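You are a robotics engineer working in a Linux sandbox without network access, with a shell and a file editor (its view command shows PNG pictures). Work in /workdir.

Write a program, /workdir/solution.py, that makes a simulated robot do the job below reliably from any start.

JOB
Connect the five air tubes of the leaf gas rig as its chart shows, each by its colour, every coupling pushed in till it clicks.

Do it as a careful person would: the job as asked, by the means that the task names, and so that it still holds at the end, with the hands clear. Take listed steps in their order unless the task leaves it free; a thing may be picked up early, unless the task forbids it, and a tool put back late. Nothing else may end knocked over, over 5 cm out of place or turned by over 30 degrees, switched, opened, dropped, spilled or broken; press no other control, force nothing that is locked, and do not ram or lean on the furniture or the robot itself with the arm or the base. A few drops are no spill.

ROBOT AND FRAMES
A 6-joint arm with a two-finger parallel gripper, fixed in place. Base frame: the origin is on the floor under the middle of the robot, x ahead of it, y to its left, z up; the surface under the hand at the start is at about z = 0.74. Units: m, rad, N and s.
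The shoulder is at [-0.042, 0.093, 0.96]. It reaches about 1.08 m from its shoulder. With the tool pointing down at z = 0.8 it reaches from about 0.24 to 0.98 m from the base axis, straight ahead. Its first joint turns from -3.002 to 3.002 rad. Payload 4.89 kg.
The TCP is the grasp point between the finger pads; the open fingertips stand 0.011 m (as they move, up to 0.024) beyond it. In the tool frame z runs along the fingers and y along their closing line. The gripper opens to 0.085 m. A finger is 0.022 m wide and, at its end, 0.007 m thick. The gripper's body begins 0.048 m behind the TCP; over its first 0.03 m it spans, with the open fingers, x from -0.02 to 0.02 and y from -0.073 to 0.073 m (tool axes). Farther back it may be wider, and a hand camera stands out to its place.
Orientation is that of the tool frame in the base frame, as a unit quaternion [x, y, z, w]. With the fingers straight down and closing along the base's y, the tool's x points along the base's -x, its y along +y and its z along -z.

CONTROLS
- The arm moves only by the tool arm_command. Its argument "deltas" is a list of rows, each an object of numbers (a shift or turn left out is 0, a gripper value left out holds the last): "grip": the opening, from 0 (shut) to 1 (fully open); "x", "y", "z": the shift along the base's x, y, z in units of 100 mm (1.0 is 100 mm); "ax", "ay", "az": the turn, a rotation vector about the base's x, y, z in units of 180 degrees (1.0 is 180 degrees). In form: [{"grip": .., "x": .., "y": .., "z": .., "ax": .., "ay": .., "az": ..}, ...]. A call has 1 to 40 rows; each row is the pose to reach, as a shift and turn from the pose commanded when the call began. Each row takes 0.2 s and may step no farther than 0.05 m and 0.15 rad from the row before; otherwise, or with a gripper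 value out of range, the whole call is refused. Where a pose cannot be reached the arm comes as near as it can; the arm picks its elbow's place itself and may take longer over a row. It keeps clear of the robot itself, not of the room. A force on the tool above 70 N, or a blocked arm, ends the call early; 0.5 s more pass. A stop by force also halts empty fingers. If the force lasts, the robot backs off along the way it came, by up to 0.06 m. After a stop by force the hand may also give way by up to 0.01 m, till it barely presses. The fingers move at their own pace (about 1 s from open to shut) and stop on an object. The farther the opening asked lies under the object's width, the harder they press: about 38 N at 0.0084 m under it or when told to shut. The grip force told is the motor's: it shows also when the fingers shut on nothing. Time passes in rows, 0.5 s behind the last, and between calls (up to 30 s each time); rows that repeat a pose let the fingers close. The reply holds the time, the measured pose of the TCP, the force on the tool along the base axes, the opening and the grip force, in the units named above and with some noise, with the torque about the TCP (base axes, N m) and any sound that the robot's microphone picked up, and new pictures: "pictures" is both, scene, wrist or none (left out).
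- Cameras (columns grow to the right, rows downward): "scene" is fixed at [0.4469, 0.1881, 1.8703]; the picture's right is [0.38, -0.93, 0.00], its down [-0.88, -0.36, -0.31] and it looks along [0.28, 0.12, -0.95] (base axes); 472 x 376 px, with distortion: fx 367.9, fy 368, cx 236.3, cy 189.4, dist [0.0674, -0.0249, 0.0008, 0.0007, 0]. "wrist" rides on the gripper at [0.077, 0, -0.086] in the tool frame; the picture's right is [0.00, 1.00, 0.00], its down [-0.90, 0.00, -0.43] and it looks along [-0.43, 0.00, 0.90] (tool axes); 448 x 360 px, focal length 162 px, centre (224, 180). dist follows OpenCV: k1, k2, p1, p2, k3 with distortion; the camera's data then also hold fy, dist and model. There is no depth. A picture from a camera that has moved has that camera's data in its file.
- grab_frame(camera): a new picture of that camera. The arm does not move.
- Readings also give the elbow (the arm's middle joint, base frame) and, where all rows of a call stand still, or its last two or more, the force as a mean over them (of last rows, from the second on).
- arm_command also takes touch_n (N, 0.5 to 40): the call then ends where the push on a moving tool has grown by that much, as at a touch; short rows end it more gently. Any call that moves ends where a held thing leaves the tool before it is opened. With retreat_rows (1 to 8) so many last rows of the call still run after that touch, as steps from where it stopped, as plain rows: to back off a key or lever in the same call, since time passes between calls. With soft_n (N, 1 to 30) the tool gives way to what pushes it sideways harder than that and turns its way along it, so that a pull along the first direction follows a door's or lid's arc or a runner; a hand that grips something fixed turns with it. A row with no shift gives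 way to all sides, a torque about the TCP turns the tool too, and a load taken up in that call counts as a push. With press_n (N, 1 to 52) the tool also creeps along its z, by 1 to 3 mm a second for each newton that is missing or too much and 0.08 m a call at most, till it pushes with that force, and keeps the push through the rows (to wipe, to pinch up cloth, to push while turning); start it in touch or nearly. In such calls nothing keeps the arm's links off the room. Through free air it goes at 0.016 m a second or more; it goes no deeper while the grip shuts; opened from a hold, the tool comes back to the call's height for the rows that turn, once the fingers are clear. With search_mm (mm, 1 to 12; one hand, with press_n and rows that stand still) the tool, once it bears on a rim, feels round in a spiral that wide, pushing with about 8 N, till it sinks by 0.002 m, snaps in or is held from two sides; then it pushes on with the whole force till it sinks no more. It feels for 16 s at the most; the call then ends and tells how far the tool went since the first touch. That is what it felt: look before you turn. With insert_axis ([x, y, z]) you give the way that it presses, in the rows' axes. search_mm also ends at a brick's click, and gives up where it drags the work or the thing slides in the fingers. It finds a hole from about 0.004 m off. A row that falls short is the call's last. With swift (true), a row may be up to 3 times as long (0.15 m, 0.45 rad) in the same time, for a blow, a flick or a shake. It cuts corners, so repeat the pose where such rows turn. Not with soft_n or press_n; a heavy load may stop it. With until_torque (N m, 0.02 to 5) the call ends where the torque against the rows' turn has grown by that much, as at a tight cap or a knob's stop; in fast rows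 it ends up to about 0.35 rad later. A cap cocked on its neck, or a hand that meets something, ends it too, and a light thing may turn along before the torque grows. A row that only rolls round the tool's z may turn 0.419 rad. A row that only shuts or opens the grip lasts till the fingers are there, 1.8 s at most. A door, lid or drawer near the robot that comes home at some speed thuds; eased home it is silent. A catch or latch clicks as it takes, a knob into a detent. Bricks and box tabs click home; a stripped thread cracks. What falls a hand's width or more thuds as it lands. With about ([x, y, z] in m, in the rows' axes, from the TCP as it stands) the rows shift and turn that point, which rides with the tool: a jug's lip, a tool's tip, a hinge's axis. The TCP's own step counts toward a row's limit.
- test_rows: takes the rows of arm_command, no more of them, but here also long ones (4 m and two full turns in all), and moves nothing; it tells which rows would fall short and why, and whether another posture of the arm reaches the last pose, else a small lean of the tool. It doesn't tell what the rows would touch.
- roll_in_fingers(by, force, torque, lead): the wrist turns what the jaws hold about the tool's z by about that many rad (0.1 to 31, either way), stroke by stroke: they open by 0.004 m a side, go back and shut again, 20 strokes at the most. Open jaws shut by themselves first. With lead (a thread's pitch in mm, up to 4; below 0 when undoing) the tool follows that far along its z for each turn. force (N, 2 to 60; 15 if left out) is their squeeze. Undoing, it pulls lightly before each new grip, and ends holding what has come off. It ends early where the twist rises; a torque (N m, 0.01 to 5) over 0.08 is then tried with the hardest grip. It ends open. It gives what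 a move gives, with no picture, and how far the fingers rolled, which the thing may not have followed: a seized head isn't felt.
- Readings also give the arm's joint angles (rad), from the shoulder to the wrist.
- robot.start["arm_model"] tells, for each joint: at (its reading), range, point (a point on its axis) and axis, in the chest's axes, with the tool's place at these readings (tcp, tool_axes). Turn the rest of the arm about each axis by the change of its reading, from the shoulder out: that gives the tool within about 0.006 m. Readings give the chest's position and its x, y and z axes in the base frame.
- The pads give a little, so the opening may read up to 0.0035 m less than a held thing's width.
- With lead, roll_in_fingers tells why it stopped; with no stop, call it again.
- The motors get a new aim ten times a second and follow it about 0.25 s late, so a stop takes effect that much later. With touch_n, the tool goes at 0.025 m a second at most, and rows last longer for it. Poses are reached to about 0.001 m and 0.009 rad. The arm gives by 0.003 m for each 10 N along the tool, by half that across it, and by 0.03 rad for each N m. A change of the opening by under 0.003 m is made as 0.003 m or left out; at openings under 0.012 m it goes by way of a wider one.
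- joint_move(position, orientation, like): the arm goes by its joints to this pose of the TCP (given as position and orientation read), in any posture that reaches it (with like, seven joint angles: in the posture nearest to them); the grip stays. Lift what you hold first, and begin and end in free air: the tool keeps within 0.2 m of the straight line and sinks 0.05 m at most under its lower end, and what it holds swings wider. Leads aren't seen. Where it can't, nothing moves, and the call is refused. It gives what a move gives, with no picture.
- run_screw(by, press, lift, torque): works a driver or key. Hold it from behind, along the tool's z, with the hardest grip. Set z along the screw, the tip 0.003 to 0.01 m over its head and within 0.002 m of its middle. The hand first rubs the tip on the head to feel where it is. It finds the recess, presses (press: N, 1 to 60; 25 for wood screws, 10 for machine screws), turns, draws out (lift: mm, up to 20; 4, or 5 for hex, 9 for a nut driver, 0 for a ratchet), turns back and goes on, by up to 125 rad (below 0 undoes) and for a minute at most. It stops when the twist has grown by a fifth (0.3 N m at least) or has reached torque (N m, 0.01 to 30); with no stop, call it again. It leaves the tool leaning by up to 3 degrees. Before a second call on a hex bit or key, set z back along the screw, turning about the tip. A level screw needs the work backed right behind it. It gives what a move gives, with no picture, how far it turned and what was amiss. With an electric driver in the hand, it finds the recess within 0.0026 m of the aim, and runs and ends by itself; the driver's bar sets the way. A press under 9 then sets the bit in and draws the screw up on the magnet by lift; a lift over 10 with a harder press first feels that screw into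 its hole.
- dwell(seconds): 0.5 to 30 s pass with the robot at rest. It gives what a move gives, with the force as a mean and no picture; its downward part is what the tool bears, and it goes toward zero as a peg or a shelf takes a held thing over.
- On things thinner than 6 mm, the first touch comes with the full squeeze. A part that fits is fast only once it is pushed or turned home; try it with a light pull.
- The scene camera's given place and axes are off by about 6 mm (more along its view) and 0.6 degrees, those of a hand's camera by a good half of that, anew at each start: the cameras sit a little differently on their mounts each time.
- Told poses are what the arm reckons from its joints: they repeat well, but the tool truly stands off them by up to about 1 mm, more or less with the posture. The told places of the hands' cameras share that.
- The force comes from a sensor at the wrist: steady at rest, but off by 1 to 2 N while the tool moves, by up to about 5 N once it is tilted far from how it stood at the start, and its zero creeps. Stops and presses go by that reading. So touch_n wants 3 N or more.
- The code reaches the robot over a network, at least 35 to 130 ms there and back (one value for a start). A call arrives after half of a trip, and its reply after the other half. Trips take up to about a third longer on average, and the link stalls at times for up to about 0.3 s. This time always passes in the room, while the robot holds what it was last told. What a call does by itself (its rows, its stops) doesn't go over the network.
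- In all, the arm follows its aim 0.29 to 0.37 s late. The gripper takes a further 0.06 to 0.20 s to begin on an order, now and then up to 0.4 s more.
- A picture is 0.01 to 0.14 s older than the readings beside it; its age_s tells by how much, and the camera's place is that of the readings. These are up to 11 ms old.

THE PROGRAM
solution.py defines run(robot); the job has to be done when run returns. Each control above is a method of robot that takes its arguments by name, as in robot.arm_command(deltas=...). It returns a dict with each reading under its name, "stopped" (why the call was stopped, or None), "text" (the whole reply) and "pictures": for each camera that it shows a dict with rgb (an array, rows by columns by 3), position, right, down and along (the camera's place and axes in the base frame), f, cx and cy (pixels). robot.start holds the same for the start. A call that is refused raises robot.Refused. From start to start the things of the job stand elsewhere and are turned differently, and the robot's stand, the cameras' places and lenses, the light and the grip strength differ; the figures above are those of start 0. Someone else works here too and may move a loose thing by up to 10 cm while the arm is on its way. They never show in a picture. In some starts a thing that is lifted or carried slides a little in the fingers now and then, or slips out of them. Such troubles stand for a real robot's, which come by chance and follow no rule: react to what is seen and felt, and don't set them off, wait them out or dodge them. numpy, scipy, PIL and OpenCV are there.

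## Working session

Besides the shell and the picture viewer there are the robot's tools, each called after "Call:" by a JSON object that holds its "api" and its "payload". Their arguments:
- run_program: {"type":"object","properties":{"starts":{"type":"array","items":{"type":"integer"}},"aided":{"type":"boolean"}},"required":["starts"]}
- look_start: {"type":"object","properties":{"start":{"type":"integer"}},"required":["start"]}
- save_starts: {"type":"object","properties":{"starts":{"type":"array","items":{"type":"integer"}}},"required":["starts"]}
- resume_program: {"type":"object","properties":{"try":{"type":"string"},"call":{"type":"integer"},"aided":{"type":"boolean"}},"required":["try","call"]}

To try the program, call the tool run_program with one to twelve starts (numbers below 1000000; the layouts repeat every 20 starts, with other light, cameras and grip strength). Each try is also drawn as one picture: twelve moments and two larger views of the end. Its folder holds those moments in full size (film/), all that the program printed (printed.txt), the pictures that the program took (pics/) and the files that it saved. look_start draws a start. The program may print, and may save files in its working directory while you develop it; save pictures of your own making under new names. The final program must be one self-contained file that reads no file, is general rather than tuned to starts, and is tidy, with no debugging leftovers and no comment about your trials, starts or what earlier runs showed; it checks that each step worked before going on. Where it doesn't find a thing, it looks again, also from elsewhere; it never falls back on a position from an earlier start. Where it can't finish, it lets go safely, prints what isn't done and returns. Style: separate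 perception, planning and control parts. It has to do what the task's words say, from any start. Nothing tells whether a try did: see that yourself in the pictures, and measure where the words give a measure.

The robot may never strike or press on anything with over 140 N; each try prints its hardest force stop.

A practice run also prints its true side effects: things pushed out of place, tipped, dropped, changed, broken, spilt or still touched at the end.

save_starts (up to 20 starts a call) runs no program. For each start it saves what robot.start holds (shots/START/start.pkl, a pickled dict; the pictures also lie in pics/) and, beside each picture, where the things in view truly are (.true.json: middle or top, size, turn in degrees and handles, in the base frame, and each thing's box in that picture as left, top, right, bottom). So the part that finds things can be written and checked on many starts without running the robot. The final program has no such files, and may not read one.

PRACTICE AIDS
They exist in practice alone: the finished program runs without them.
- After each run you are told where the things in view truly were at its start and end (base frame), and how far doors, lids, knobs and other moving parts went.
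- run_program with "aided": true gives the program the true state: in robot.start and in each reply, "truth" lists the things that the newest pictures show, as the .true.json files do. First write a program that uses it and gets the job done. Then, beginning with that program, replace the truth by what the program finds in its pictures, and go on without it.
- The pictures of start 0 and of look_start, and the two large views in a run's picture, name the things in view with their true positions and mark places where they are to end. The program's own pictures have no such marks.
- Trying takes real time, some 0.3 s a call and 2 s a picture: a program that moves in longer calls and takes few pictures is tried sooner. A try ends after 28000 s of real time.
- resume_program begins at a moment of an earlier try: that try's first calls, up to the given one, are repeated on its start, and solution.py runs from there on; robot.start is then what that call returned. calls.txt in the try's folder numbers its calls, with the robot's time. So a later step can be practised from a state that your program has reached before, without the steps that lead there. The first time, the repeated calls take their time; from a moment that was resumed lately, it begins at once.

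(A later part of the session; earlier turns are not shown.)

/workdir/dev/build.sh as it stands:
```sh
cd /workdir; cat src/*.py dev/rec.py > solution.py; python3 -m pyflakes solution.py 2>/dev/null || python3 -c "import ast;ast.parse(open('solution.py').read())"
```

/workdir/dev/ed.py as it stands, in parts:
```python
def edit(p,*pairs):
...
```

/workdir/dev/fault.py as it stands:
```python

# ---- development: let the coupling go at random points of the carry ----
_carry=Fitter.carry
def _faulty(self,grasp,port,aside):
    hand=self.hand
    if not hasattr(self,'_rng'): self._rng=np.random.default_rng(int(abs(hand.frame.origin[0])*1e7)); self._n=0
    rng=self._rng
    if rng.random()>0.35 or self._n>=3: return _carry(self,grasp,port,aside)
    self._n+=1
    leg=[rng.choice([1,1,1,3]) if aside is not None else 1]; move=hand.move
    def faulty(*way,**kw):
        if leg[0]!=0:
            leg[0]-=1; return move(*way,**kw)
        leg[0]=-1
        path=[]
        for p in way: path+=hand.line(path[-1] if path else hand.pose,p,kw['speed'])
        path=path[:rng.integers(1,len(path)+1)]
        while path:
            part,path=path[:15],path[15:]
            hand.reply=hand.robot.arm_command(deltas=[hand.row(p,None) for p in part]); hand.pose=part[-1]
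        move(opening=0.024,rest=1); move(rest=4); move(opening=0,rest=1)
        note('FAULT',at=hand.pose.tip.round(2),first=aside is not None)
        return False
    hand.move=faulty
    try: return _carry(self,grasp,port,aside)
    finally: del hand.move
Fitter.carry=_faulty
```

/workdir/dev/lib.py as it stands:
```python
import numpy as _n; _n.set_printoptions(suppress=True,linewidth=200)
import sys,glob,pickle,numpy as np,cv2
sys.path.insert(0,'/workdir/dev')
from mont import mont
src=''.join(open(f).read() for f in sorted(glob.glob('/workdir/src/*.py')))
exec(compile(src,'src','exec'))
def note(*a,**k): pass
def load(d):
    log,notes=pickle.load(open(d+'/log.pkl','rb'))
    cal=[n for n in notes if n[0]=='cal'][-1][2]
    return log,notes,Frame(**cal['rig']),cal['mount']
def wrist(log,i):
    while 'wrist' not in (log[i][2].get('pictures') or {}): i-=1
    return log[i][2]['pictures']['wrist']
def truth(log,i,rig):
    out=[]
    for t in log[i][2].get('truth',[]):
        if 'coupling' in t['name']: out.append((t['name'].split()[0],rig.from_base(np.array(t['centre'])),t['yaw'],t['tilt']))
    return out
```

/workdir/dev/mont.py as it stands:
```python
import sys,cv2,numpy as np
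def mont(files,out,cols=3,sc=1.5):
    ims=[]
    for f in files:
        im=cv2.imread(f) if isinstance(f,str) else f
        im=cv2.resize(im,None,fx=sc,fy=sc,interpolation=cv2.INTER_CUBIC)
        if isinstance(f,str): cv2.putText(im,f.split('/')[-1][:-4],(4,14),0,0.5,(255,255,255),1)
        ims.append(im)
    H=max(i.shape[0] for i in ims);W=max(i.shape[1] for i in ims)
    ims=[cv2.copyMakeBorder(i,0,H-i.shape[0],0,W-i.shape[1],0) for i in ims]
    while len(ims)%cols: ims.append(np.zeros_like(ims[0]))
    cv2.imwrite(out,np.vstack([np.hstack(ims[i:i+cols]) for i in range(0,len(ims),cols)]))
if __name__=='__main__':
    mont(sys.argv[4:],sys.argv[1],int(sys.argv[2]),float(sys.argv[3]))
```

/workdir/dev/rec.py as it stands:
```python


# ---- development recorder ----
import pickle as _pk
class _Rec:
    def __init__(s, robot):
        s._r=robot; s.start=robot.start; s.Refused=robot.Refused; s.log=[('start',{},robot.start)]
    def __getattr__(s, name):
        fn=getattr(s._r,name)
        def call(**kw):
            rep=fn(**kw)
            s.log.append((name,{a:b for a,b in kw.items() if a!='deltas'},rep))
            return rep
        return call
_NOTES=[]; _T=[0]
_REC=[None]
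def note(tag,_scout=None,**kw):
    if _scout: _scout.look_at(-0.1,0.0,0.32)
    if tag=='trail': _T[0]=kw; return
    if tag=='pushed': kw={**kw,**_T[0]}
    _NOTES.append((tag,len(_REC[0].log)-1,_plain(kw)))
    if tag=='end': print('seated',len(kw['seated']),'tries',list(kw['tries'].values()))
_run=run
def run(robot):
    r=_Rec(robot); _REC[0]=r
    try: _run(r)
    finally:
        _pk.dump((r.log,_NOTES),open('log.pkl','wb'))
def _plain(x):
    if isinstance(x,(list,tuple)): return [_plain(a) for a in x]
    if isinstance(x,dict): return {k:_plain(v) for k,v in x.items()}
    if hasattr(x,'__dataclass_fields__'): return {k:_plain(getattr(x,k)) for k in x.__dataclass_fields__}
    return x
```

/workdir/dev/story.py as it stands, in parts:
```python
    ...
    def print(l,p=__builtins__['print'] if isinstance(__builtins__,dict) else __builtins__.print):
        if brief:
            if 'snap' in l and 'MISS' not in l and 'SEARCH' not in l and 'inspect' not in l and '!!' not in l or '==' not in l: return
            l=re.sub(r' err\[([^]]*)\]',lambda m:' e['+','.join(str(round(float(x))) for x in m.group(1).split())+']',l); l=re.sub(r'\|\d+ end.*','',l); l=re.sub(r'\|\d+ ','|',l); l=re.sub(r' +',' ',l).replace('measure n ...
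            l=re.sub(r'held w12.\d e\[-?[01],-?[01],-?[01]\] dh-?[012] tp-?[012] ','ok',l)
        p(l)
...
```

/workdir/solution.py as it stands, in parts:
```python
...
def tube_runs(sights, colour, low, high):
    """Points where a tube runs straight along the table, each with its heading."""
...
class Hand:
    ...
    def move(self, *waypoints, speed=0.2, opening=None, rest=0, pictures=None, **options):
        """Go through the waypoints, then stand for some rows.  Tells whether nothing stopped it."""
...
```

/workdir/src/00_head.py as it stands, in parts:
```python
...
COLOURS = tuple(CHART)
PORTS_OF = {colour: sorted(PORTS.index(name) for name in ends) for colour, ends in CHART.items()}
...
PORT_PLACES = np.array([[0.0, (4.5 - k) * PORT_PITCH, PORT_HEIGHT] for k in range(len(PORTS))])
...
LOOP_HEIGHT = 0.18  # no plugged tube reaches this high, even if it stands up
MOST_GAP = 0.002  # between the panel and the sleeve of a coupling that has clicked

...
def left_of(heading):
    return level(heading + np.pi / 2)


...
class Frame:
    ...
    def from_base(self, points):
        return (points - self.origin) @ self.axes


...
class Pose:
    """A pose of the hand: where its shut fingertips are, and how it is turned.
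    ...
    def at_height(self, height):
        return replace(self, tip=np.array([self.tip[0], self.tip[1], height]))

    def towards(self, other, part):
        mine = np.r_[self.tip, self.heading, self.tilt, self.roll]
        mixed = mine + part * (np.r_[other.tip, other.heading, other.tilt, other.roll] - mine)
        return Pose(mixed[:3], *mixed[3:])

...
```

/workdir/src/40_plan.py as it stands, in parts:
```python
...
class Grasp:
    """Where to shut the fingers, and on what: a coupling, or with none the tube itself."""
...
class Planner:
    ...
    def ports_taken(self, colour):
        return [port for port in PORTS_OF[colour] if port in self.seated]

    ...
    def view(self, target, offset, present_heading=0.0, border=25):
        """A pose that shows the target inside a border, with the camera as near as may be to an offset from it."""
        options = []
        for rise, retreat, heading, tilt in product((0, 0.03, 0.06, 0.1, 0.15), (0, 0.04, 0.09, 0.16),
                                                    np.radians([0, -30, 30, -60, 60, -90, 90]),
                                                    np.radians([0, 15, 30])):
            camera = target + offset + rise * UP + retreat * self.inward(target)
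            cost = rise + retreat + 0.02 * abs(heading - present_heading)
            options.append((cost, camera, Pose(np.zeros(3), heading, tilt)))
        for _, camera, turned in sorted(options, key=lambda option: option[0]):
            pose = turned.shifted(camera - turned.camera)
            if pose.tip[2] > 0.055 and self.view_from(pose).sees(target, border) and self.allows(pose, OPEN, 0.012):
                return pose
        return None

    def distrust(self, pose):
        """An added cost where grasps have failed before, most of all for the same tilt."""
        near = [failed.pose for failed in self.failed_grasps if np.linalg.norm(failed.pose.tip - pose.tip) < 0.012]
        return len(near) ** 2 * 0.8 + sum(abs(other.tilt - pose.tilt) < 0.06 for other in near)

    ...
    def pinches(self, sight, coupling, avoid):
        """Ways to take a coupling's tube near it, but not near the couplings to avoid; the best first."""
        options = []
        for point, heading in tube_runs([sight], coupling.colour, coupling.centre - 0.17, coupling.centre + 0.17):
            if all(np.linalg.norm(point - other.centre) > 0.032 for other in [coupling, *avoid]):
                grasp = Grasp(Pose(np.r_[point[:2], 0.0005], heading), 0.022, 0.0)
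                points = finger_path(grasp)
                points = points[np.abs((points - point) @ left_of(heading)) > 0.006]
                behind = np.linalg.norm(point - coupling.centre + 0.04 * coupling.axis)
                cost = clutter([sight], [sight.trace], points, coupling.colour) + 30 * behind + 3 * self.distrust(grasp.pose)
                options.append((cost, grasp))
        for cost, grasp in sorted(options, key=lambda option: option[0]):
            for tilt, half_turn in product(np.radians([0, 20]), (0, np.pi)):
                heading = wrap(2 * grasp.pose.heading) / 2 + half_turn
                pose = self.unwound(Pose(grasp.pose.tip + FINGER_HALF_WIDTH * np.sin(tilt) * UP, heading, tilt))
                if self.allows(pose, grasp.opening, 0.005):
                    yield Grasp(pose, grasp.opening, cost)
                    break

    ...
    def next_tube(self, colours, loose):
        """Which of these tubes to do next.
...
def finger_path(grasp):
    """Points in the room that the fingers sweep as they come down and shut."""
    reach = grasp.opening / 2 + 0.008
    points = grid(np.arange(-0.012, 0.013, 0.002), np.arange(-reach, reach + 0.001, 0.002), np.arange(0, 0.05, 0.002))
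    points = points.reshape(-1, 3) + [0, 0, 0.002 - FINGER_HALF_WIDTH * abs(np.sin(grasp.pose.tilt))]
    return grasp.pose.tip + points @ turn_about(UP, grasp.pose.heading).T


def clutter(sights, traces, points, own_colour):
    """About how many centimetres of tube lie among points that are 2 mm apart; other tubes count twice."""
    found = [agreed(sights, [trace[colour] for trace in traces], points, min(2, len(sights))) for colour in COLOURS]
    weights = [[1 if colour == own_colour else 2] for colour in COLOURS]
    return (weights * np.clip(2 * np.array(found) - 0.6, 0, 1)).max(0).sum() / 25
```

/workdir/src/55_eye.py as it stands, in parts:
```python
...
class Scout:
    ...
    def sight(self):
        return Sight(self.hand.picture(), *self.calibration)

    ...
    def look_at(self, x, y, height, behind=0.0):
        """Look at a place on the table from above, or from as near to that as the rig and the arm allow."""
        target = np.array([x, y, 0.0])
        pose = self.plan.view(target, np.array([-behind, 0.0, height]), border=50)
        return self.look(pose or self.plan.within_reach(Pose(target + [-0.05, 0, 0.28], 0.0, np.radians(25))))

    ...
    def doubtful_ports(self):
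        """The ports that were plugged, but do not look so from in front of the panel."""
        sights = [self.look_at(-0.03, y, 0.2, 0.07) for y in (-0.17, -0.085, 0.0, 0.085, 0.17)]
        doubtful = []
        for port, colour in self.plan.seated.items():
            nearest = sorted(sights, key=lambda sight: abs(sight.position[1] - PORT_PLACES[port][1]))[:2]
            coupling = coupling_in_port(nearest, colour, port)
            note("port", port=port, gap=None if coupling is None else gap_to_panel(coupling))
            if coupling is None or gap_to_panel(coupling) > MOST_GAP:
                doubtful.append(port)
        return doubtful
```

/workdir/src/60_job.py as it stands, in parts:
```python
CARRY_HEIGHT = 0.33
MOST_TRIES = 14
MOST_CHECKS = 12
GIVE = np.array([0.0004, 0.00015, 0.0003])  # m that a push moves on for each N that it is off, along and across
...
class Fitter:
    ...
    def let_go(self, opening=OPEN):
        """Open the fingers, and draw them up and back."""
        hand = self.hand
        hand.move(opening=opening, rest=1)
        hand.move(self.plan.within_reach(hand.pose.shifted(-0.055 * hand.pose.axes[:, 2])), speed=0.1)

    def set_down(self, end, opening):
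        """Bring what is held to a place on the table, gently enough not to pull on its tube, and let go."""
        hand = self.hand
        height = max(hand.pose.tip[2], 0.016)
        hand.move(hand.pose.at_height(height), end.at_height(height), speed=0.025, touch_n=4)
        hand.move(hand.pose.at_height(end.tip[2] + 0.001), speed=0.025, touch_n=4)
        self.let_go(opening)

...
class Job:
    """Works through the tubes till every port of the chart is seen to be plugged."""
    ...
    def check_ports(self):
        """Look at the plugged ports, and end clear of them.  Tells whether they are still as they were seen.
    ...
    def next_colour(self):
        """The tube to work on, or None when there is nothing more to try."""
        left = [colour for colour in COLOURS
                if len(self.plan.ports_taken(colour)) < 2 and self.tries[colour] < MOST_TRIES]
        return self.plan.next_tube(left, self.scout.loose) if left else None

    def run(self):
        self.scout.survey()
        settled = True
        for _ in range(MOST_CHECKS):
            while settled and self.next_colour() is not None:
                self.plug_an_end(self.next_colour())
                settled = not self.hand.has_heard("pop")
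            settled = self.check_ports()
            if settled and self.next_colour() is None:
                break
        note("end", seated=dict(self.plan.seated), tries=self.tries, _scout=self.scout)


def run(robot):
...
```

```bash
cd /workdir && cat dev/ed.py dev/mkexp.py && ls && ls runs | tail -15
```

```text
def edit(p,*pairs):
    s=open(p).read()
    for a,b in pairs:
        if isinstance(a,tuple):
            i=s.index(a[0]); j=s.index(a[1],i); s=s[:i]+b+s[j:]
        else:
            assert a in s,a
            s=s.replace(a,b)
    open(p,'w').write(s)
# python3 dev/mkexp.py RUN CALL body.py : builds solution.py that resumes with the run's calibration and last grasp
from lib import *
d=glob.glob('runs/'+sys.argv[1])[0]; call=int(sys.argv[2]); log,notes,rig,mount=load(d)
cal=[n for n in notes if n[0]=='cal'][-1][2]
g=[n for n in notes if n[0]=='take' and n[1]<=call][-1][2]['grasp']
port=[n for n in notes if n[0]=='grasp' and n[1]<=call][-1][2]['port']
st={k:v for k,v in log[0][2].items() if k not in('pictures','truth','text')}
st['pictures']={'wrist':{**log[0][2]['pictures']['wrist'],'rgb':np.zeros(log[0][2]['pictures']['wrist']['rgb'].shape,np.uint8)[:,:,:1]}}
import base64,zlib
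blob=base64.b64encode(zlib.compress(pickle.dumps((cal,g,port,st)))).decode()
open('solution.py','w').write(src+f'''
import pickle,base64,zlib
cal,g,port,st=pickle.loads(zlib.decompress(base64.b64decode("{blob}")))
np.set_printoptions(suppress=True,precision=1)
def note(tag,**k):
    if tag=='trail': print(k['trail'][-1],k['pitch'],k['give']*1000,end='; ')
    if tag=='pushed': print(k)
def run(robot):
    rig=Frame(**cal['rig']); arm=Arm(st); hand=Hand(robot,arm); hand.use_frame(rig); hand.pose=hand.measured(0.0)
    grasp=Grasp(Pose(**g['pose']),g['opening'],0,Coupling(**g['coupling'])); colour=grasp.coupling.colour
    plan=Planner(arm,rig,st['pictures']['wrist'],{{}}); scout=Scout(hand,plan,(rig,cal['mount'],cal['table'])); fitter=Fitter(hand,plan,scout)
    seat=seated_coupling(colour,port); home=grasp.pose_for(seat)
    def show(tag):
        T=[t for t in hand.reply.get('truth',[]) if t['name']==colour+' coupling']
        m=hand.measured(); s=f"{{tag}} hand{{(m.tip-home.tip)*1000}} tilt{{np.degrees(m.tilt-home.tilt):.1f}} F{{hand.force}} M{{np.array(hand.reply['moment'])@rig.axes*100}} w{{hand.opening*1000:.1f}} {{hand.reply.get('heard')}}"
        if T:
            t=min(T,key=lambda t:np.linalg.norm(rig.from_base(np.array(t['centre']))-seat.centre))
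            s+=f" true{{(rig.from_base(np.array(t['centre']))-seat.centre)*1000}} yaw{{t['yaw']+90-np.degrees(rig.yaw):.0f}} up{{t['tilt']-90}}"
        print(s)
'''+''.join('    '+l for l in open(sys.argv[3])))
__pycache__
dev
pics
runs
shots
solution.py
src
start0
v
016_start2406
017_start2406
018_start1918
019_start140
020_start2501
020_start2602
020_start2704
020_start2809
020_start2910
020_start3012
020_start3113
020_start3214
020_start3306
020_start3419
021_start3306
```

```bash
cd /workdir && cat > /tmp/e1.py <<'EOF'
import sys; sys.path.insert(0,'dev')
from ed import edit
edit('src/40_plan.py',
 (('        options = []\n        for point, heading in tube_runs(', '        for cost, grasp in sorted(options, key=lambda option: option[0]):\n            for tilt, half_turn'),
'''        foreign = {**sight.trace, coupling.colour: 0 * sight.trace[coupling.colour]}
        runs = [run for run in tube_runs([sight], coupling.colour, coupling.centre - 0.17, coupling.centre + 0.17)
                if all(np.linalg.norm(run[0] - other.centre) > 0.032 for other in [coupling, *avoid])]
        options = []
        for (point, heading), (opening, cost) in product(runs, ((0.022, 0.0), (0.013, 1.0))):
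            grasp = Grasp(Pose(np.r_[point[:2], 0.0005], heading), opening, 0.0)
            points = finger_path(grasp)
            beside = np.abs((points - point) @ left_of(heading)) > 0.006
            cost += clutter([sight], [sight.trace], points[beside], coupling.colour)
            cost += clutter([sight], [foreign], points[~beside], coupling.colour)
            cost += 30 * np.linalg.norm(point - coupling.centre + 0.04 * coupling.axis) + 3 * self.distrust(grasp.pose)
            options.append((cost, grasp))
'''))
edit('src/60_job.py',
 ('MOST_TRIES = 14\n','TRIES_IN_A_ROUND = 6  # for one tube, before the others get their turn\nMOST_ROUNDS = 3\n'),
 (('        hand = self.hand\n        height = max(hand.pose.tip[2], 0.016)','        hand.move(hand.pose.at_height(end.tip[2] + 0.001)'),
'''        hand = self.hand
        start = hand.pose.at_height(max(hand.pose.tip[2], 0.016))
        if not hand.move(start, end.at_height(start.tip[2]), speed=0.025, touch_n=4):
            gone = np.linalg.norm(hand.pose.tip - start.tip)
            hand.move(hand.pose.towards(start, 0.025 / max(gone, 0.025)), speed=0.05)  # slacken the tube
'''),
 (('        left = [colour for colour in COLOURS\n','    def run(self):'),
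'''        rounds = {colour: self.tries[colour] // TRIES_IN_A_ROUND for colour in COLOURS
                  if len(self.plan.ports_taken(colour)) < 2}
        present = min(rounds.values(), default=MOST_ROUNDS)
        if present >= MOST_ROUNDS:
            return None
        return self.plan.next_tube([colour for colour in rounds if rounds[colour] == present], self.scout.loose)

'''))
edit('src/55_eye.py',
 ('but do not look so from in front of the panel','but do not look so from above'),
 ('self.look_at(-0.03, y, 0.2, 0.07) for y in','self.look_at(-0.03, y, 0.21) for y in'))
edit('src/00_head.py',('MOST_GAP = 0.002','MOST_GAP = 0.0015'))
EOF
python3 /tmp/e1.py
cat > /tmp/b1.py <<'EOF'
job=Job(hand,plan,scout.calibration)
plan.seated.update({p:c for c in COLOURS for p in PORTS_OF[c]})
global note
def note(tag,**k):
    if tag in('port','inspect'): print(tag,k['port'],None if k['gap'] is None else round(k['gap']*1000,1),end='; ')
    if tag=='trail': print(k['trail'][-1],end=' ')
    if tag in('pushed',): print(k)
    if tag=='take': print('take',k['short'],k['width'],k['held'],np.degrees(k['grasp'].pose.tilt),k['grasp'].opening)
for i in range(3):
    ok=job.check_ports(); print('check',ok,len(plan.seated))
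    if ok: break
EOF
python3 dev/mkexp.py 020_start3306 419 /tmp/b1.py && tail -20 solution.py | cut -c1-150
```

```text
    plan=Planner(arm,rig,st['pictures']['wrist'],{}); scout=Scout(hand,plan,(rig,cal['mount'],cal['table'])); fitter=Fitter(hand,plan,scout)
    seat=seated_coupling(colour,port); home=grasp.pose_for(seat)
    def show(tag):
        T=[t for t in hand.reply.get('truth',[]) if t['name']==colour+' coupling']
        m=hand.measured(); s=f"{tag} hand{(m.tip-home.tip)*1000} tilt{np.degrees(m.tilt-home.tilt):.1f} F{hand.force} M{np.array(hand.reply['moment'])
        if T:
            t=min(T,key=lambda t:np.linalg.norm(rig.from_base(np.array(t['centre']))-seat.centre))
            s+=f" true{(rig.from_base(np.array(t['centre']))-seat.centre)*1000} yaw{t['yaw']+90-np.degrees(rig.yaw):.0f} up{t['tilt']-90}"
        print(s)
    job=Job(hand,plan,scout.calibration)
    plan.seated.update({p:c for c in COLOURS for p in PORTS_OF[c]})
    global note
    def note(tag,**k):
        if tag in('port','inspect'): print(tag,k['port'],None if k['gap'] is None else round(k['gap']*1000,1),end='; ')
        if tag=='trail': print(k['trail'][-1],end=' ')
        if tag in('pushed',): print(k)
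        if tag=='take': print('take',k['short'],k['width'],k['held'],np.degrees(k['grasp'].pose.tilt),k['grasp'].opening)
    for i in range(3):
        ok=job.check_ports(); print('check',ok,len(plan.seated))
        if ok: break
```

Call:
{"api": "resume_program", "payload": {"try": "020_start3306", "call": 419, "aided": true}}

```text
start 3306: the program ran to its end; ended at 1174 s after 37 calls; force stops 0; side effects: none; picture: runs/022_start3306/film.png
truly, at the start (base frame, m): red tube middle [0.767, 0.057, 0.743]; red coupling middle [0.758, 0.151, 0.746], turned -11.0 degrees; red coupling middle [0.811, 0.141, 0.746], turned -11.0 degrees; yellow tube middle [0.43, 0.466, 0.743]; yellow coupling middle [0.444, 0.56, 0.746], turned -25.0 degrees; yellow coupling middle [0.493, 0.537, 0.746], turned -25.0 degrees; green tube middle [1.033, 0.001, 0.743]; green coupling middle [1.039, 0.096, 0.746], turned -20.0 degrees; green coupling middle [1.089, 0.078, 0.746], turned -20.0 degrees; blue tube middle [0.346, 0.544, 0.743]; blue coupling middle [0.357, 0.638, 0.746], turned -23.0 degrees; blue coupling middle [0.407, 0.618, 0.746], turned -23.0 degrees; purple tube middle [0.633, 0.161, 0.743]; purple coupling middle [0.542, 0.184, 0.746], turned 59.0 degrees; purple coupling middle [0.569, 0.231, 0.746], turned 59.0 degrees
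truly, at the end (base frame, m): red tube middle [0.529, 0.353, 0.761]; red coupling middle [0.543, 0.457, 0.78], turned -45.0 degrees; red coupling middle [0.633, 0.368, 0.78], turned -45.0 degrees; yellow tube middle [0.557, 0.324, 0.761]; yellow coupling middle [0.573, 0.427, 0.78], turned -45.0 degrees; yellow coupling middle [0.662, 0.338, 0.78], turned -45.0 degrees; green tube middle [0.586, 0.294, 0.764]; green coupling middle [0.603, 0.398, 0.78], turned -45.0 degrees; green coupling middle [0.692, 0.309, 0.78], turned -45.0 degrees; blue tube middle [0.692, 0.186, 0.758]; blue coupling middle [0.721, 0.279, 0.779], turned -46.0 degrees; blue coupling middle [0.781, 0.22, 0.78], turned -45.0 degrees; purple tube middle [0.718, 0.158, 0.764]; purple coupling middle [0.751, 0.249, 0.781], turned -44.0 degrees; purple coupling middle [0.811, 0.19, 0.78], turned -45.0 degrees; tube chart middle [0.946, 0.428, 0.873], turned -45.0 degrees
port 0 -0.2; port 3 0.6; port 1 0.7; port 4 0.5; port 2 0.5; port 5 0.7; port 6 1.8; port 8 0.6; port 7 -0.3; port 9 2.3; inspect 6 1.4; inspect 9 2.9; take 0.0 0.0127 True 19.036177927184077 0.03
(np.float64(-8.2), 2) (np.float64(-7.6), 6) (np.float64(-6.3), 9) (np.float64(-5.4), 10) (np.float64(-4.7), 13) (np.float64(-4.0), 17) (np.float64(0.2), 10) {'ok': True, 'outcome': 'click'}
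check False 10
port 0 -0.1; port 3 0.6; port 1 0.6; port 4 0.3; port 2 -0.0; port 5 0.2; port 6 1.6; port 8 0.5; port 7 -0.3; port 9 0.3; inspect 6 1.3; check True 10
```

```bash
cd /workdir && cat dev/lib.py | head -40; ls runs/022_start3306 runs/022_start3306/pics | head -30; python3 - <<'EOF'
import sys; sys.path.insert(0,'dev')
from lib import *
log,notes,rig,mount=load('runs/020_start3306')
np.set_printoptions(suppress=True,precision=1)
last={}
for i,(n,k,r) in enumerate(log):
    for t in r.get('truth',[]) or []:
        if 'coupling' in t['name']:
            c=rig.from_base(np.array(t['centre']))
            if abs(c[2]-0.04)<0.004 and c[0]>-0.02:
                p=int(round(4.5-c[1]/0.042)); v=tuple(np.round((c-PORT_PLACES[p]+[0.0125,0,0])*1000,1))+(round(t['yaw']+90-np.degrees(rig.yaw)),t['tilt']-90)
                if last.get(p) is None or np.abs(np.array(v[:3])-last[p][:3]).max()>0.45: print(i,p,v, r.get('heard')); last[p]=np.array(v)
EOF
```

```text
import numpy as _n; _n.set_printoptions(suppress=True,linewidth=200)
import sys,glob,pickle,numpy as np,cv2
sys.path.insert(0,'/workdir/dev')
from mont import mont
src=''.join(open(f).read() for f in sorted(glob.glob('/workdir/src/*.py')))
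exec(compile(src,'src','exec'))
def note(*a,**k): pass
def load(d):
    log,notes=pickle.load(open(d+'/log.pkl','rb'))
    cal=[n for n in notes if n[0]=='cal'][-1][2]
    return log,notes,Frame(**cal['rig']),cal['mount']
def wrist(log,i):
    while 'wrist' not in (log[i][2].get('pictures') or {}): i-=1
    return log[i][2]['pictures']['wrist']
def truth(log,i,rig):
    out=[]
    for t in log[i][2].get('truth',[]):
        if 'coupling' in t['name']: out.append((t['name'].split()[0],rig.from_base(np.array(t['centre'])),t['yaw'],t['tilt']))
    return out
runs/022_start3306:
calls.txt
film
film.png
pics
printed.txt
solution.py

runs/022_start3306/pics:
475_wrist.json
475_wrist.png
476_wrist.json
476_wrist.png
477_wrist.json
477_wrist.png
478_wrist.json
478_wrist.png
479_wrist.json
479_wrist.png
480_wrist.json
480_wrist.png
481_wrist.json
481_wrist.png
482_wrist.json
482_wrist.png
483_wrist.json
483_wrist.png
484_wrist.json
484_wrist.png
485_wrist.json
28 3 (np.float64(-6.8), np.float64(0.9), np.float64(0.1), 0, 0) None
29 3 (np.float64(-5.4), np.float64(0.9), np.float64(0.1), 0, 0) None
31 3 (np.float64(-4.0), np.float64(0.9), np.float64(0.1), 0, 0) None
33 3 (np.float64(0.3), np.float64(0.9), np.float64(0.1), 0, -1) snap
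52 0 (np.float64(-6.9), np.float64(0.7), np.float64(0.1), 0, 0) None
53 0 (np.float64(-5.5), np.float64(0.7), np.float64(0.1), 0, 0) None
54 0 (np.float64(-4.8), np.float64(1.5), np.float64(0.1), 0, 0) None
56 0 (np.float64(-0.5), np.float64(1.5), np.float64(0.1), 0, -1) snap
77 7 (np.float64(-7.4), np.float64(1.3), np.float64(0.1), 0, 1) None
78 7 (np.float64(-6.7), np.float64(0.6), np.float64(0.1), 0, 0) None
79 7 (np.float64(-5.3), np.float64(0.6), np.float64(0.1), 0, 0) None
80 7 (np.float64(-4.6), np.float64(1.3), np.float64(0.1), 0, 0) None
81 7 (np.float64(-3.9), np.float64(0.6), np.float64(0.1), 0, 0) None
82 7 (np.float64(-0.3), np.float64(1.3), np.float64(0.1), 0, 0) snap
101 9 (np.float64(-7.4), np.float64(0.4), np.float64(0.1), 0, 0) None
102 9 (np.float64(-6.6), np.float64(1.1), np.float64(0.1), 0, 0) None
103 9 (np.float64(-5.2), np.float64(1.1), np.float64(0.1), 0, 0) None
105 9 (np.float64(-3.8), np.float64(1.2), np.float64(0.1), 0, 0) None
106 9 (np.float64(0.4), np.float64(1.2), np.float64(0.1), 0, 0) snap
119 -3 (np.float64(2.2), np.float64(438.3), np.float64(-3.9), 21, 0) None
128 1 (np.float64(-5.5), np.float64(1.7), np.float64(0.1), 0, 0) None
129 1 (np.float64(-4.7), np.float64(1.0), np.float64(0.1), 0, 0) None
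131 1 (np.float64(-0.5), np.float64(1.0), np.float64(0.1), 0, 0) snap
165 4 (np.float64(-7.5), np.float64(1.2), np.float64(-0.9), 0, 2) None
166 4 (np.float64(-6.1), np.float64(1.2), np.float64(-0.9), 0, 2) None
167 4 (np.float64(-4.7), np.float64(1.2), np.float64(-0.9), 0, 2) None
169 4 (np.float64(-3.2), np.float64(1.2), np.float64(0.1), 0, 1) None
170 4 (np.float64(-0.4), np.float64(1.2), np.float64(0.1), 0, 1) snapTraceback (most recent call last):
  File "<stdin>", line 11, in <module>
IndexError: index 14 is out of bounds for axis 0 with size 10
```

```bash
cd /workdir && python3 - <<'EOF'
import sys; sys.path.insert(0,'dev')
from lib import *
log,notes,rig,mount=load('runs/020_start3306')
last={}
for i,(n,k,r) in enumerate(log):
    for t in r.get('truth',[]) or []:
        if 'coupling' in t['name']:
            c=rig.from_base(np.array(t['centre']))
            p=int(round(4.5-c[1]/0.042))
            if abs(c[2]-0.04)<0.004 and c[0]>-0.017 and p in(6,9):
                v=np.r_[np.round((c-PORT_PLACES[p]+[0.0125,0,0])*1000,1),round(t['yaw']+90-np.degrees(rig.yaw)),t['tilt']-90]
                if last.get(p) is None or np.abs(v[:3]-last[p][:3]).max()>0.45: print(i,p,v, r.get('heard')); last[p]=v
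    if r.get('heard') and i>170: print('   ',i,r['heard'])
print([ (n[1],n[2]['port']) for n in notes if n[0]=='grasp'])
EOF
```

```text
105 9 [-3.8  1.2  0.1  0.   0. ] None
106 9 [0.4 1.2 0.1 0.  0. ] snap
    208 snap
    232 snap
    250 thud
275 6 [-3.9  1.   1.1  0.  -3. ] None
276 6 [ 0.3  1.   1.1  0.  -3. ] snap
    276 snap
303 9 [ 0.4  1.2 -0.9  0.   2. ] None
309 6 [-0.4  1.7 -2.9 -1.   9. ] None
312 6 [-0.4  1.7 -1.9 -1.   5. ] None
313 6 [-0.4  0.3 -0.9  2.   4. ] None
314 6 [-0.4  0.3  0.1  4.   0. ] None
322 9 [-0.3  1.9  0.1 -3.   2. ] None
323 9 [-0.3  1.9 -0.9 -3.   2. ] None
325 9 [ 0.4  2.6  0.1 -4.   0. ] None
326 9 [-1.7  1.9  1.1 -2.  -2. ] pop
    326 pop
333 9 [-2.4  1.2 -0.9 -1.   2. ] None
    369 snap
379 6 [-0.4  1.7 -0.9 -1.   4. ] None
    409 snap
[(14, 3), (40, 0), (63, 7), (89, 9), (113, 1), (138, 4), (153, 4), (188, 2), (215, 5), (239, 6), (257, 6), (283, 8), (329, 8), (352, 8), (376, 7), (390, 7)]
```

```bash
cd /workdir && python3 dev/story.py 020_start3012 | cut -c1-170 | head -60
```

```text
 |1 first {'rings': 8} |7 rings {'n': [8, 7, 7, 6, 6, 7, 8], 'misfit': np.float64(0.08049332467436443)} |10 survey {'red': 2, 'yellow': 2, 'green': 2, 'blue': 2, 'purple'
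[10] == red |14 measure n3 [-0.101 -0.192  0.006] h-1 p-0 err[-2.2 -0.9 -0.7] dh-0 tp0 |14 grasp tilt16 o0.03 cost0.0 port3 aside0.03 c0.0 |19 take short0.0 w12.7 True |2
[26] == red |31 measure n3 [-0.078 -0.052  0.008] h72 p-9 err[-1.7 -1.1 -1.4] dh0 tp5 |31 grasp tilt16 o0.022 cost3.2 port3 aside0.03 c0.0 |34 measure n3 [-0.137 -0.028  
[44] == purple |48 measure n3 [-0.153 -0.012  0.007] h92 p-0 err[-0.2 -1.5 -0.8] dh-1 tp0 |48 grasp tilt0 o0.022 cost9.9 port7 aside-0.03 c0.0 |51 measure n3 [-0.123  0.0
[61] == purple |65 measure n3 [-0.18  -0.018  0.007] h94 p-1 err[-1.1 -1.6  0.2] dh0 tp0 |65 grasp tilt0 o0.022 cost9.9 port7 aside-0.03 c0.0 |68 measure n3 [-0.152 -0.01
[74] == purple |78 measure n3 [-0.184 -0.018  0.008] h94 p0 err[-1.  -0.9  0.6] dh0 tp0 |78 grasp tilt0 o0.03 cost9.9 port7 aside-0.03 c0.0 |81 measure n3 [-0.152 -0.013 
[87] == purple |91 measure n3 [-0.185 -0.018  0.007] h95 p0 err[-0.8 -1.8  0.1] dh-0 tp0 |91 grasp tilt0 o0.03 cost10.0 port7 aside-0.03 c0.0 |94 measure n3 [-0.152 -0.01
[104] == purple |108 measure n3 [-0.211 -0.026  0.007] h92 p-0 err[-0.6 -1.7  0.3] dh-0 tp0 |108 grasp tilt0 o0.022 cost11.0 port7 aside-0.03 c0.0 |111 measure n3 [-0.182
[121] == purple |125 measure n3 [-0.106 -0.024  0.007] h91 p1 err[-1.1 -2.2  0.3] dh0 tp0 |125 grasp tilt0 o0.022 cost24.0 port9 aside0.03 c0.0 |126 drag pinch [-0.107 -0
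[133] == purple |137 measure n3 [-0.112 -0.023  0.008] h95 p-2 err[-0.9 -1.8  0.8] dh1 tp0 |137 grasp tilt0 o0.022 cost21.4 port7 aside-0.03 c0.0 |140 measure n3 [-0.089 
[146] == purple |150 measure n3 [-0.117 -0.023  0.008] h94 p-2 err[-1.2 -1.8  0.6] dh1 tp0 |150 grasp tilt0 o0.022 cost11.7 port7 aside-0.03 c0.0 |153 measure n3 [-0.088 
[159] == purple |163 measure n3 [-0.118 -0.023  0.007] h94 p-2 err[-0.2 -1.7  0.4] dh-0 tp0 |163 grasp tilt0 o0.022 cost10.5 port7 aside-0.03 c0.0 |166 measure n3 [-0.088
[176] == purple |180 measure n3 [-0.144 -0.034  0.007] h90 p-1 err[-1.2 -1.9  0.2] dh-0 tp0 |180 grasp tilt0 o0.03 cost10.8 port7 aside-0.03 c0.0 |183 measure n3 [-0.114 
[193] == purple |197 measure n3 [-0.197 -0.061  0.008] h85 p-1 err[-1.1 -1.8  0.6] dh0 tp0 |197 grasp tilt0 o0.03 cost9.5 port7 aside-0.03 c0.0 |200 measure n3 [-0.168 -0
[210] == purple |212 SEARCH1 n2 |219 measure n3 NONE [-0.11  -0.108  0.006] h-118 p0 |222 measure n2 [-0.108 -0.118  0.002] h-170 p9 err[ 4.9 -5.3 -5.2] dh90 tp0 |222 gra
[232] == purple |236 measure n3 [-0.143 -0.116  0.008] h87 p-2 err[-1.2 -2.1  0.1] dh0 tp0 |236 grasp tilt0 o0.022 cost9.1 port7 aside-0.03 c0.0 |240 measure n3 [-0.106 -
[250] == purple |254 measure n3 [-0.185 -0.114  0.007] h98 p1 err[-0.8 -1.8  0. ] dh-0 tp0 |254 grasp tilt0 o0.022 cost15.2 port7 aside-0.03 c0.0 |258 measure n3 [-0.074 
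[264] == blue |268 measure n3 [0.105 0.395 0.007] h8 p0 err[-0.9 -2.1 -0.3] dh-0 tp0 |268 grasp tilt16 o0.03 cost0.0 port6 aside-0.09 c0.0 |273 take short0.0 w12.7 True |
[287] == blue |291 measure n3 [-0.03  -0.066  0.008] h-17 p-2 err[-0.9 -1.2 -0.3] dh-1 tp2 |291 grasp tilt16 o0.03 cost0.0 port6 aside-0.09 c0.0 |296 take short0.0 w12.7 
[312] == blue |316 measure n3 [-0.115 -0.187  0.009] h-47 p-7 err[-1.  -0.9  0.3] dh-1 tp8 |316 grasp tilt9 o0.022 cost0.6 port8 asideNone c0.0 |321 take short0.0 w12.7 T
[336] == red |340 measure n3 [-0.168 -0.117  0.008] h80 p-2 err[-1.3 -1.4 -0.3] dh-1 tp0 |340 grasp tilt16 o0.022 cost33.5 port0 aside-0.03 c0.0 |343 measure n2 [-0.066 -
[353] == green |357 measure n3 [ 0.103 -0.39   0.007] h12 p-2 err[-2.6 -1.8 -0.3] dh-1 tp0 |357 grasp tilt16 o0.03 cost0.0 port2 aside-0.03 c0.0 |362 take short0.0 w12.7 
[371] == green |375 measure n3 [-0.069  0.026  0.007] h-26 p-1 err[-1.8 -1.  -0.5] dh0 tp0 |375 grasp tilt16 o0.03 cost0.0 port5 aside0.03 c0.0 |380 take short0.0 w12.7 T
[397] == green |401 measure n3 [-0.109  0.055  0.008] h36 p-4 err[-1.5 -1.7 -0. ] dh-2 tp4 |401 grasp tilt16 o0.03 cost0.0 port2 asideNone c0.0 |406 take short0.0 w12.7 T
[412] == green |416 measure n3 [-0.057  0.094  0.008] h30 p-9 err[-1.2 -1.  -0.6] dh-1 tp6 |416 grasp tilt7 o0.03 cost0.0 port2 asideNone c0.0 |421 take short0.0 w12.7 Tr
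[436] == yellow |440 measure n3 [-0.036  0.299  0.007] h33 p-5 err[-1.5 -1.9 -0.1] dh0 tp0 |440 grasp tilt16 o0.03 cost0.0 port4 aside0.12 c0.0 |445 take short0.0 w12.7 T
[461] == yellow |465 measure n3 [-0.096  0.177  0.005] h55 p2 err[-1.4 -1.9 -2.7] dh-0 tp0 |465 grasp tilt16 o0.03 cost0.0 port1 asideNone c0.0 |470 take short0.0 w12.7 T
[484] == red |488 measure n3 [-0.073 -0.165  0.007] h82 p-1 err[-1.9 -2.2 -1.2] dh1 tp0 |488 grasp tilt16 o0.022 cost18.8 port3 aside0.12 c0.0 |491 measure n3 [-0.139 -0.
[501] == red |505 measure n3 [-0.054 -0.22   0.006] h67 p-6 err[-3.6 -1.3 -2.1] dh1 tp0 |505 grasp tilt16 o0.022 cost12.1 port3 aside0.12 c0.0 |508 measure n3 [-0.085 -0.
[518] == red |522 measure n3 [-0.031 -0.273  0.007] h77 p-1 err[-1.7 -1.4  0.3] dh0 tp0 |522 grasp tilt16 o0.022 cost21.5 port3 aside0.12 c0.0 |525 measure n3 [-0.062 -0.
[535] == red |539 measure n3 [-0.009 -0.356  0.006] h40 p-0 err[-3.  -0.3 -1. ] dh-0 tp0 |539 grasp tilt16 o0.022 cost24.4 port3 aside0.12 c0.0 |542 measure n3 [-0.039 -0
[552] == red |556 measure n3 [-0.015 -0.405  0.007] h47 p-9 err[-3.1 -2.5 -0.3] dh-2 tp0 |556 grasp tilt16 o0.022 cost37.9 port3 aside0.12 c0.0 |559 measure n3 [-0.036 -0
[565] == red |569 measure n3 [-0.015 -0.404  0.007] h45 p-11 err[-2.9 -1.7 -0.1] dh-3 tp0 |569 grasp tilt16 o0.022 cost40.5 port3 aside0.12 c0.0 |572 measure n3 [-0.036 -
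[578] == red |582 measure n3 [-0.015 -0.405  0.007] h46 p-11 err[-3.2 -2.2 -0.2] dh-2 tp0 |582 grasp tilt16 o0.022 cost38.6 port3 aside0.12 c0.0 |585 measure n3 [-0.036 -
[595] == red |599 measure n3 [-0.025 -0.404  0.007] h24 p-1 err[-2.7 -0.4 -0.1] dh-0 tp0 |599 grasp tilt16 o0.03 cost36.3 port3 aside0.12 c0.0 |602 measure n3 [-0.07  -0.
[612] == red |616 measure n3 [-0.027 -0.4    0.007] h4 p-1 err[-2.2 -1.1 -0.3] dh0 tp0 |616 grasp tilt0 o0.03 cost26.0 port3 aside0.12 c0.0 |619 measure n3 [-0.068 -0.294
[625] == red |629 measure n3 [-0.027 -0.399  0.007] h3 p-2 err[-2.2 -0.9 -0.3] dh-0 tp0 |629 grasp tilt0 o0.03 cost25.7 port3 aside0.12 c0.0 |632 measure n3 [-0.068 -0.29
[638] == red |642 measure n3 [-0.027 -0.399  0.007] h3 p-2 err[-2.2 -0.9 -0.4] dh0 tp0 |642 grasp tilt0 o0.03 cost25.6 port3 aside0.12 c0.0 |645 measure n3 [-0.068 -0.294
```

```bash
cd /workdir && cat > /tmp/b2.py <<'EOF'
global note
def note(tag,**k):
    if tag=='try': print('\n',k['colour'],end=': ')
    if tag=='grasp' and k['grasp']: print('g%.0f'%k['grasp'].cost,end=' ')
    if tag=='drag': print('drag' if k['grasp'].coupling else 'pinch','o%.0f c%.1f'%(k['grasp'].opening*1000,k['grasp'].cost),k['end'] is not None,end=' ')
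    if tag=='take': print('take w%.1f'%(k['width']*1000),k['held'],end=' ')
    if tag=='pushed': print(k['outcome'],end=' ')
    if tag=='end': print(k['seated'],k['tries'])
Job(hand,plan,scout.calibration).run()
EOF
python3 dev/mkexp.py 020_start3012 26 /tmp/b2.py; sed -n 20,32p runs/020_start3012/calls.txt | cut -c1-150
```

```text
20 67.4 s arm_command
21 71.2 s arm_command
22 73.0 s arm_command
23 74.3 s arm_command
24 75.9 s arm_command
25 77.3 s arm_command
26 78.7 s arm_command
27 81.1 s arm_command
28 84.5 s arm_command
29 91.0 s arm_command
30 97.4 s arm_command
31 100.8 s arm_command
32 106.0 s arm_command
```

Call:
{"api": "resume_program", "payload": {"try": "020_start3012", "call": 26, "aided": true}}

```text
start 3012: the program ran to its end; ended at 771 s after 271 calls; force stops 0; side effects: none; picture: runs/023_start3012/film.png
truly, at the start (base frame, m): red tube middle [0.595, 0.224, 0.743]; red coupling middle [0.643, 0.306, 0.747], turned -46.0 degrees; red coupling middle [0.68, 0.267, 0.746], turned -46.0 degrees; yellow tube middle [0.332, 0.578, 0.743]; yellow coupling middle [0.325, 0.672, 0.746], turned -12.0 degrees; yellow coupling middle [0.378, 0.661, 0.746], turned -12.0 degrees; green tube middle [0.938, 0.18, 0.743]; green coupling middle [0.964, 0.272, 0.746], turned -32.0 degrees; green coupling middle [1.01, 0.243, 0.746], turned -32.0 degrees; blue tube middle [0.375, 0.74, 0.743]; blue coupling middle [0.409, 0.828, 0.746], turned -37.0 degrees; blue coupling middle [0.452, 0.796, 0.746], turned -37.0 degrees; purple tube middle [0.607, 0.321, 0.743]; purple coupling middle [0.519, 0.357, 0.746], turned 52.0 degrees; purple coupling middle [0.553, 0.399, 0.746], turned 52.0 degrees
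truly, at the end (base frame, m): red tube middle [0.456, 0.497, 0.76]; red coupling middle [0.473, 0.599, 0.78], turned -45.0 degrees; red coupling middle [0.562, 0.51, 0.78], turned -45.0 degrees; yellow tube middle [0.487, 0.465, 0.761]; yellow coupling middle [0.502, 0.569, 0.78], turned -45.0 degrees; yellow coupling middle [0.591, 0.48, 0.78], turned -45.0 degrees; green tube middle [0.515, 0.435, 0.763]; green coupling middle [0.532, 0.539, 0.78], turned -45.0 degrees; green coupling middle [0.621, 0.45, 0.78], turned -45.0 degrees; blue tube middle [0.619, 0.329, 0.762]; blue coupling middle [0.651, 0.42, 0.78], turned -45.0 degrees; blue coupling middle [0.71, 0.361, 0.781], turned -45.0 degrees; purple tube middle [0.649, 0.3, 0.76]; purple coupling middle [0.681, 0.391, 0.78], turned -45.0 degrees; purple coupling middle [0.74, 0.331, 0.779], turned -45.0 degrees; tube chart middle [0.766, 0.724, 0.873], turned -38.0 degrees

 purple: g9 g0 take w12.7 True click 
 purple: g1 take w12.7 True click 
 red: g0 take w12.7 True click 
 red: g0 take w12.7 True click 
 yellow: g0 take w12.7 True click 
 yellow: g0 take w12.7 True click 
 green: g0 take w12.7 True click 
 green: g0 take w12.7 True click 
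 blue: g0 take w12.7 True click 
 blue: g8 pinch o22 c1.3 True take w2.4 True 
 blue: g0 take w12.7 True click {9: 'purple', 7: 'purple', 0: 'red', 3: 'red', 1: 'yellow', 4: 'yellow', 2: 'green', 5: 'green', 6: 'blue', 8: 'blue'} {'red': 2, 'yellow': 2, 'green': 2, 'blue': 3, 'purple': 2}
```

```bash
cd /workdir && python3 dev/mkexp.py 020_start3012 74 /tmp/b2.py
```

```text
(no output)
```

Call:
{"api": "resume_program", "payload": {"try": "020_start3012", "call": 74, "aided": true}}

```text
start 3012: the program crashed; ended at 244 s after 0 calls; force stops 0; side effects: none; picture: runs/024_start3012/film.png
truly, at the start (base frame, m): red tube middle [0.595, 0.224, 0.743]; red coupling middle [0.643, 0.306, 0.747], turned -46.0 degrees; red coupling middle [0.68, 0.267, 0.746], turned -46.0 degrees; yellow tube middle [0.332, 0.578, 0.743]; yellow coupling middle [0.325, 0.672, 0.746], turned -12.0 degrees; yellow coupling middle [0.378, 0.661, 0.746], turned -12.0 degrees; green tube middle [0.938, 0.18, 0.743]; green coupling middle [0.964, 0.272, 0.746], turned -32.0 degrees; green coupling middle [1.01, 0.243, 0.746], turned -32.0 degrees; blue tube middle [0.375, 0.74, 0.743]; blue coupling middle [0.409, 0.828, 0.746], turned -37.0 degrees; blue coupling middle [0.452, 0.796, 0.746], turned -37.0 degrees; purple tube middle [0.607, 0.321, 0.743]; purple coupling middle [0.519, 0.357, 0.746], turned 52.0 degrees; purple coupling middle [0.553, 0.399, 0.746], turned 52.0 degrees
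truly, at the end (base frame, m): red tube middle [0.588, 0.279, 0.745]; red coupling middle [0.515, 0.332, 0.747], turned 34.0 degrees; red coupling middle [0.538, 0.358, 0.747], turned 49.0 degrees; yellow tube middle [0.332, 0.578, 0.743]; yellow coupling middle [0.325, 0.672, 0.746], turned -12.0 degrees; yellow coupling middle [0.378, 0.661, 0.746], turned -12.0 degrees; green tube middle [0.938, 0.18, 0.743]; blue tube middle [0.375, 0.74, 0.743]; blue coupling middle [0.409, 0.828, 0.746], turned -37.0 degrees; blue coupling middle [0.452, 0.796, 0.746], turned -37.0 degrees; purple tube middle [0.58, 0.292, 0.743]; purple coupling middle [0.497, 0.331, 0.746], turned 49.0 degrees; purple coupling middle [0.516, 0.357, 0.746], turned 58.0 degrees
Traceback (most recent call last):
  File "solution.py", line 1360, in run
    grasp=Grasp(Pose(**g['pose']),g['opening'],0,Coupling(**g['coupling'])); colour=grasp.coupling.colour
                                                 ~~~~~~~~^^^^^^^^^^^^^^^^^
TypeError: <run_path>.Coupling() argument after ** must be a mapping, not NoneType
```

```bash
cd /workdir && sed -i "s/if n\[0\]=='take' and n\[1\]<=call\]/if n[0]=='take' and n[1]<=call and n[2]['grasp']['coupling']]/" dev/mkexp.py && python3 dev/mkexp.py 020_start3012 74 /tmp/b2.py
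```

```text
(no output)
```

Call:
{"api": "resume_program", "payload": {"try": "020_start3012", "call": 74, "aided": true}}

```text
start 3012: the program ran to its end; ended at 1377 s after 396 calls; force stops 0; side effects: none; picture: runs/025_start3012/film.png
truly, at the start (base frame, m): red tube middle [0.595, 0.224, 0.743]; red coupling middle [0.643, 0.306, 0.747], turned -46.0 degrees; red coupling middle [0.68, 0.267, 0.746], turned -46.0 degrees; yellow tube middle [0.332, 0.578, 0.743]; yellow coupling middle [0.325, 0.672, 0.746], turned -12.0 degrees; yellow coupling middle [0.378, 0.661, 0.746], turned -12.0 degrees; green tube middle [0.938, 0.18, 0.743]; green coupling middle [0.964, 0.272, 0.746], turned -32.0 degrees; green coupling middle [1.01, 0.243, 0.746], turned -32.0 degrees; blue tube middle [0.375, 0.74, 0.743]; blue coupling middle [0.409, 0.828, 0.746], turned -37.0 degrees; blue coupling middle [0.452, 0.796, 0.746], turned -37.0 degrees; purple tube middle [0.607, 0.321, 0.743]; purple coupling middle [0.519, 0.357, 0.746], turned 52.0 degrees; purple coupling middle [0.553, 0.399, 0.746], turned 52.0 degrees
truly, at the end (base frame, m): red tube middle [0.458, 0.493, 0.762]; red coupling middle [0.473, 0.598, 0.78], turned -45.0 degrees; red coupling middle [0.562, 0.51, 0.78], turned -45.0 degrees; yellow tube middle [0.487, 0.465, 0.76]; yellow coupling middle [0.502, 0.569, 0.78], turned -45.0 degrees; yellow coupling middle [0.591, 0.48, 0.78], turned -45.0 degrees; green tube middle [0.516, 0.435, 0.763]; green coupling middle [0.532, 0.539, 0.78], turned -45.0 degrees; green coupling middle [0.621, 0.45, 0.78], turned -45.0 degrees; blue tube middle [0.619, 0.33, 0.761]; blue coupling middle [0.651, 0.42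, 0.78], turned -45.0 degrees; blue coupling middle [0.71, 0.361, 0.78], turned -45.0 degrees; purple tube middle [0.644, 0.304, 0.763]; purple coupling middle [0.68, 0.391, 0.78], turned -46.0 degrees; purple coupling middle [0.74, 0.331, 0.78], turned -46.0 degrees; tube chart middle [0.766, 0.724, 0.873], turned -38.0 degrees

 purple: g9 g11 pinch o13 c23.5 True take w13.2 False 
 purple: g9 g11 pinch o13 c31.7 True take w13.2 False 
 purple: g9 g12 pinch o13 c30.3 True take w13.2 False 
 purple: g10 g12 pinch o13 c34.0 True take w13.2 False 
 purple: g10 g11 pinch o13 c35.0 True take w13.2 False 
 purple: g10 g12 pinch o13 c36.9 True take w13.2 False 
 blue: g0 take w12.7 True click 
 blue: g0 take w12.7 True click 
 red: g10 g14 pinch o22 c7.5 True take w3.2 True 
 red: g7 g23 pinch o22 c7.7 True take w3.2 True 
 red: g4 g18 drag o30 c4.4 True take w12.7 True 
 red: g0 take w12.7 True click 
 red: g0 take w12.7 True click 
 yellow: g0 take w12.7 True click 
 yellow: g0 take w12.7 True click 
 green: g0 take w12.7 True click 
 green: g3 drag o22 c3.1 True take w12.7 True 
 green: g0 take w12.7 True click 
 purple: g0 take w12.7 True click 
 purple: g0 take w12.7 True click {6: 'blue', 8: 'blue', 3: 'red', 0: 'red', 4: 'yellow', 1: 'yellow', 2: 'green', 5: 'green', 7: 'purple', 9: 'purple'} {'red': 5, 'yellow': 2, 'green': 3, 'blue': 2, 'purple': 8}
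```

```bash
cd /workdir && cat > dev/moved.py <<'EOF'
from lib import *
import os
for d in sorted(glob.glob('runs/'+sys.argv[1])):
    if not os.path.exists(d+'/log.pkl'): continue
    try: log,notes,rig,mount=load(d)
    except Exception as e: continue
    first={}; touched=set()
    takes=[(n[1],n[2]['grasp']) for n in notes if n[0]=='take']
    tries=[(n[1],n[2]['colour']) for n in notes if n[0]=='try']
    out=[]
    for i,(n,k,r) in enumerate(log):
        for c,col in tries:
            if c+4<=i: touched.add(col)
        for t in r.get('truth',[]) or []:
            nm=t['name']
            if 'coupling' in nm: continue
            if nm.split()[0] in touched: continue
            c=np.array(t['centre'])
            if nm in first and np.linalg.norm(c-first[nm])>0.012:
                out.append(f"{i} {nm} {np.linalg.norm(c-first[nm])*100:.0f}cm hand{np.linalg.norm(np.array(r['position'])-c)*100:.0f}"); first[nm]=c
            first.setdefault(nm,c)
    if out: print(d[5:],out)
EOF
python3 dev/moved.py '0[12]*'
```

```text
010_start2 ['22 red tube 5cm hand31']
010_start3 ['114 red tube 3cm hand14']
013_start140 ['121 red tube 4cm hand46']
013_start343 ['122 red tube 2cm hand57']
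015_start2100 ['122 red tube 3cm hand46']
015_start2203 ['121 red tube 3cm hand57']
020_start2602 ['22 red tube 6cm hand36']
020_start3012 ['41 purple tube 1cm hand9']
```

```bash
cd /workdir && cat > dev/missed.py <<'EOF'
from lib import *
import os
n_all=0
for d in sorted(glob.glob('runs/'+sys.argv[1])):
    if not os.path.exists(d+'/log.pkl'): continue
    try: log,notes,rig,mount=load(d)
    except Exception as e: continue
    for n in notes:
        if n[0]=='take' and n[2]['grasp']['coupling']:
            n_all+=1
            if not n[2]['held']: print(d[5:],n[1],'short%.1f w%.1f'%(n[2]['short']*1000,n[2]['width']*1000),n[2]['grasp']['coupling']['colour'])
        if n[0]=='measure' and n[2]['coupling']:
            e=np.linalg.norm(n[2]['coupling']['centre']-n[2]['rough']['centre'])
            if e>0.02: print(d[5:],n[1],'rough off',round(e*100,1))
        if n[0]=='measure' and not n[2]['coupling']: print(d[5:],n[1],'measure none')
print(n_all)
EOF
python3 dev/missed.py '01[035]*'
```

```text
010_start15 152 measure none
010_start15 155 measure none
010_start15 159 measure none
010_start15 162 measure none
010_start15 166 measure none
010_start15 169 measure none
013_start1259 62 rough off 5.4
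013_start647 187 short5.4 w22.0 yellow
013_start647 198 short3.5 w0.0 yellow
013_start647 207 measure none
013_start647 214 short11.5 w22.0 yellow
355
```

```bash
cd /workdir && sh dev/build.sh && cat dev/fault.py >> solution.py
```

```text
(no output)
```

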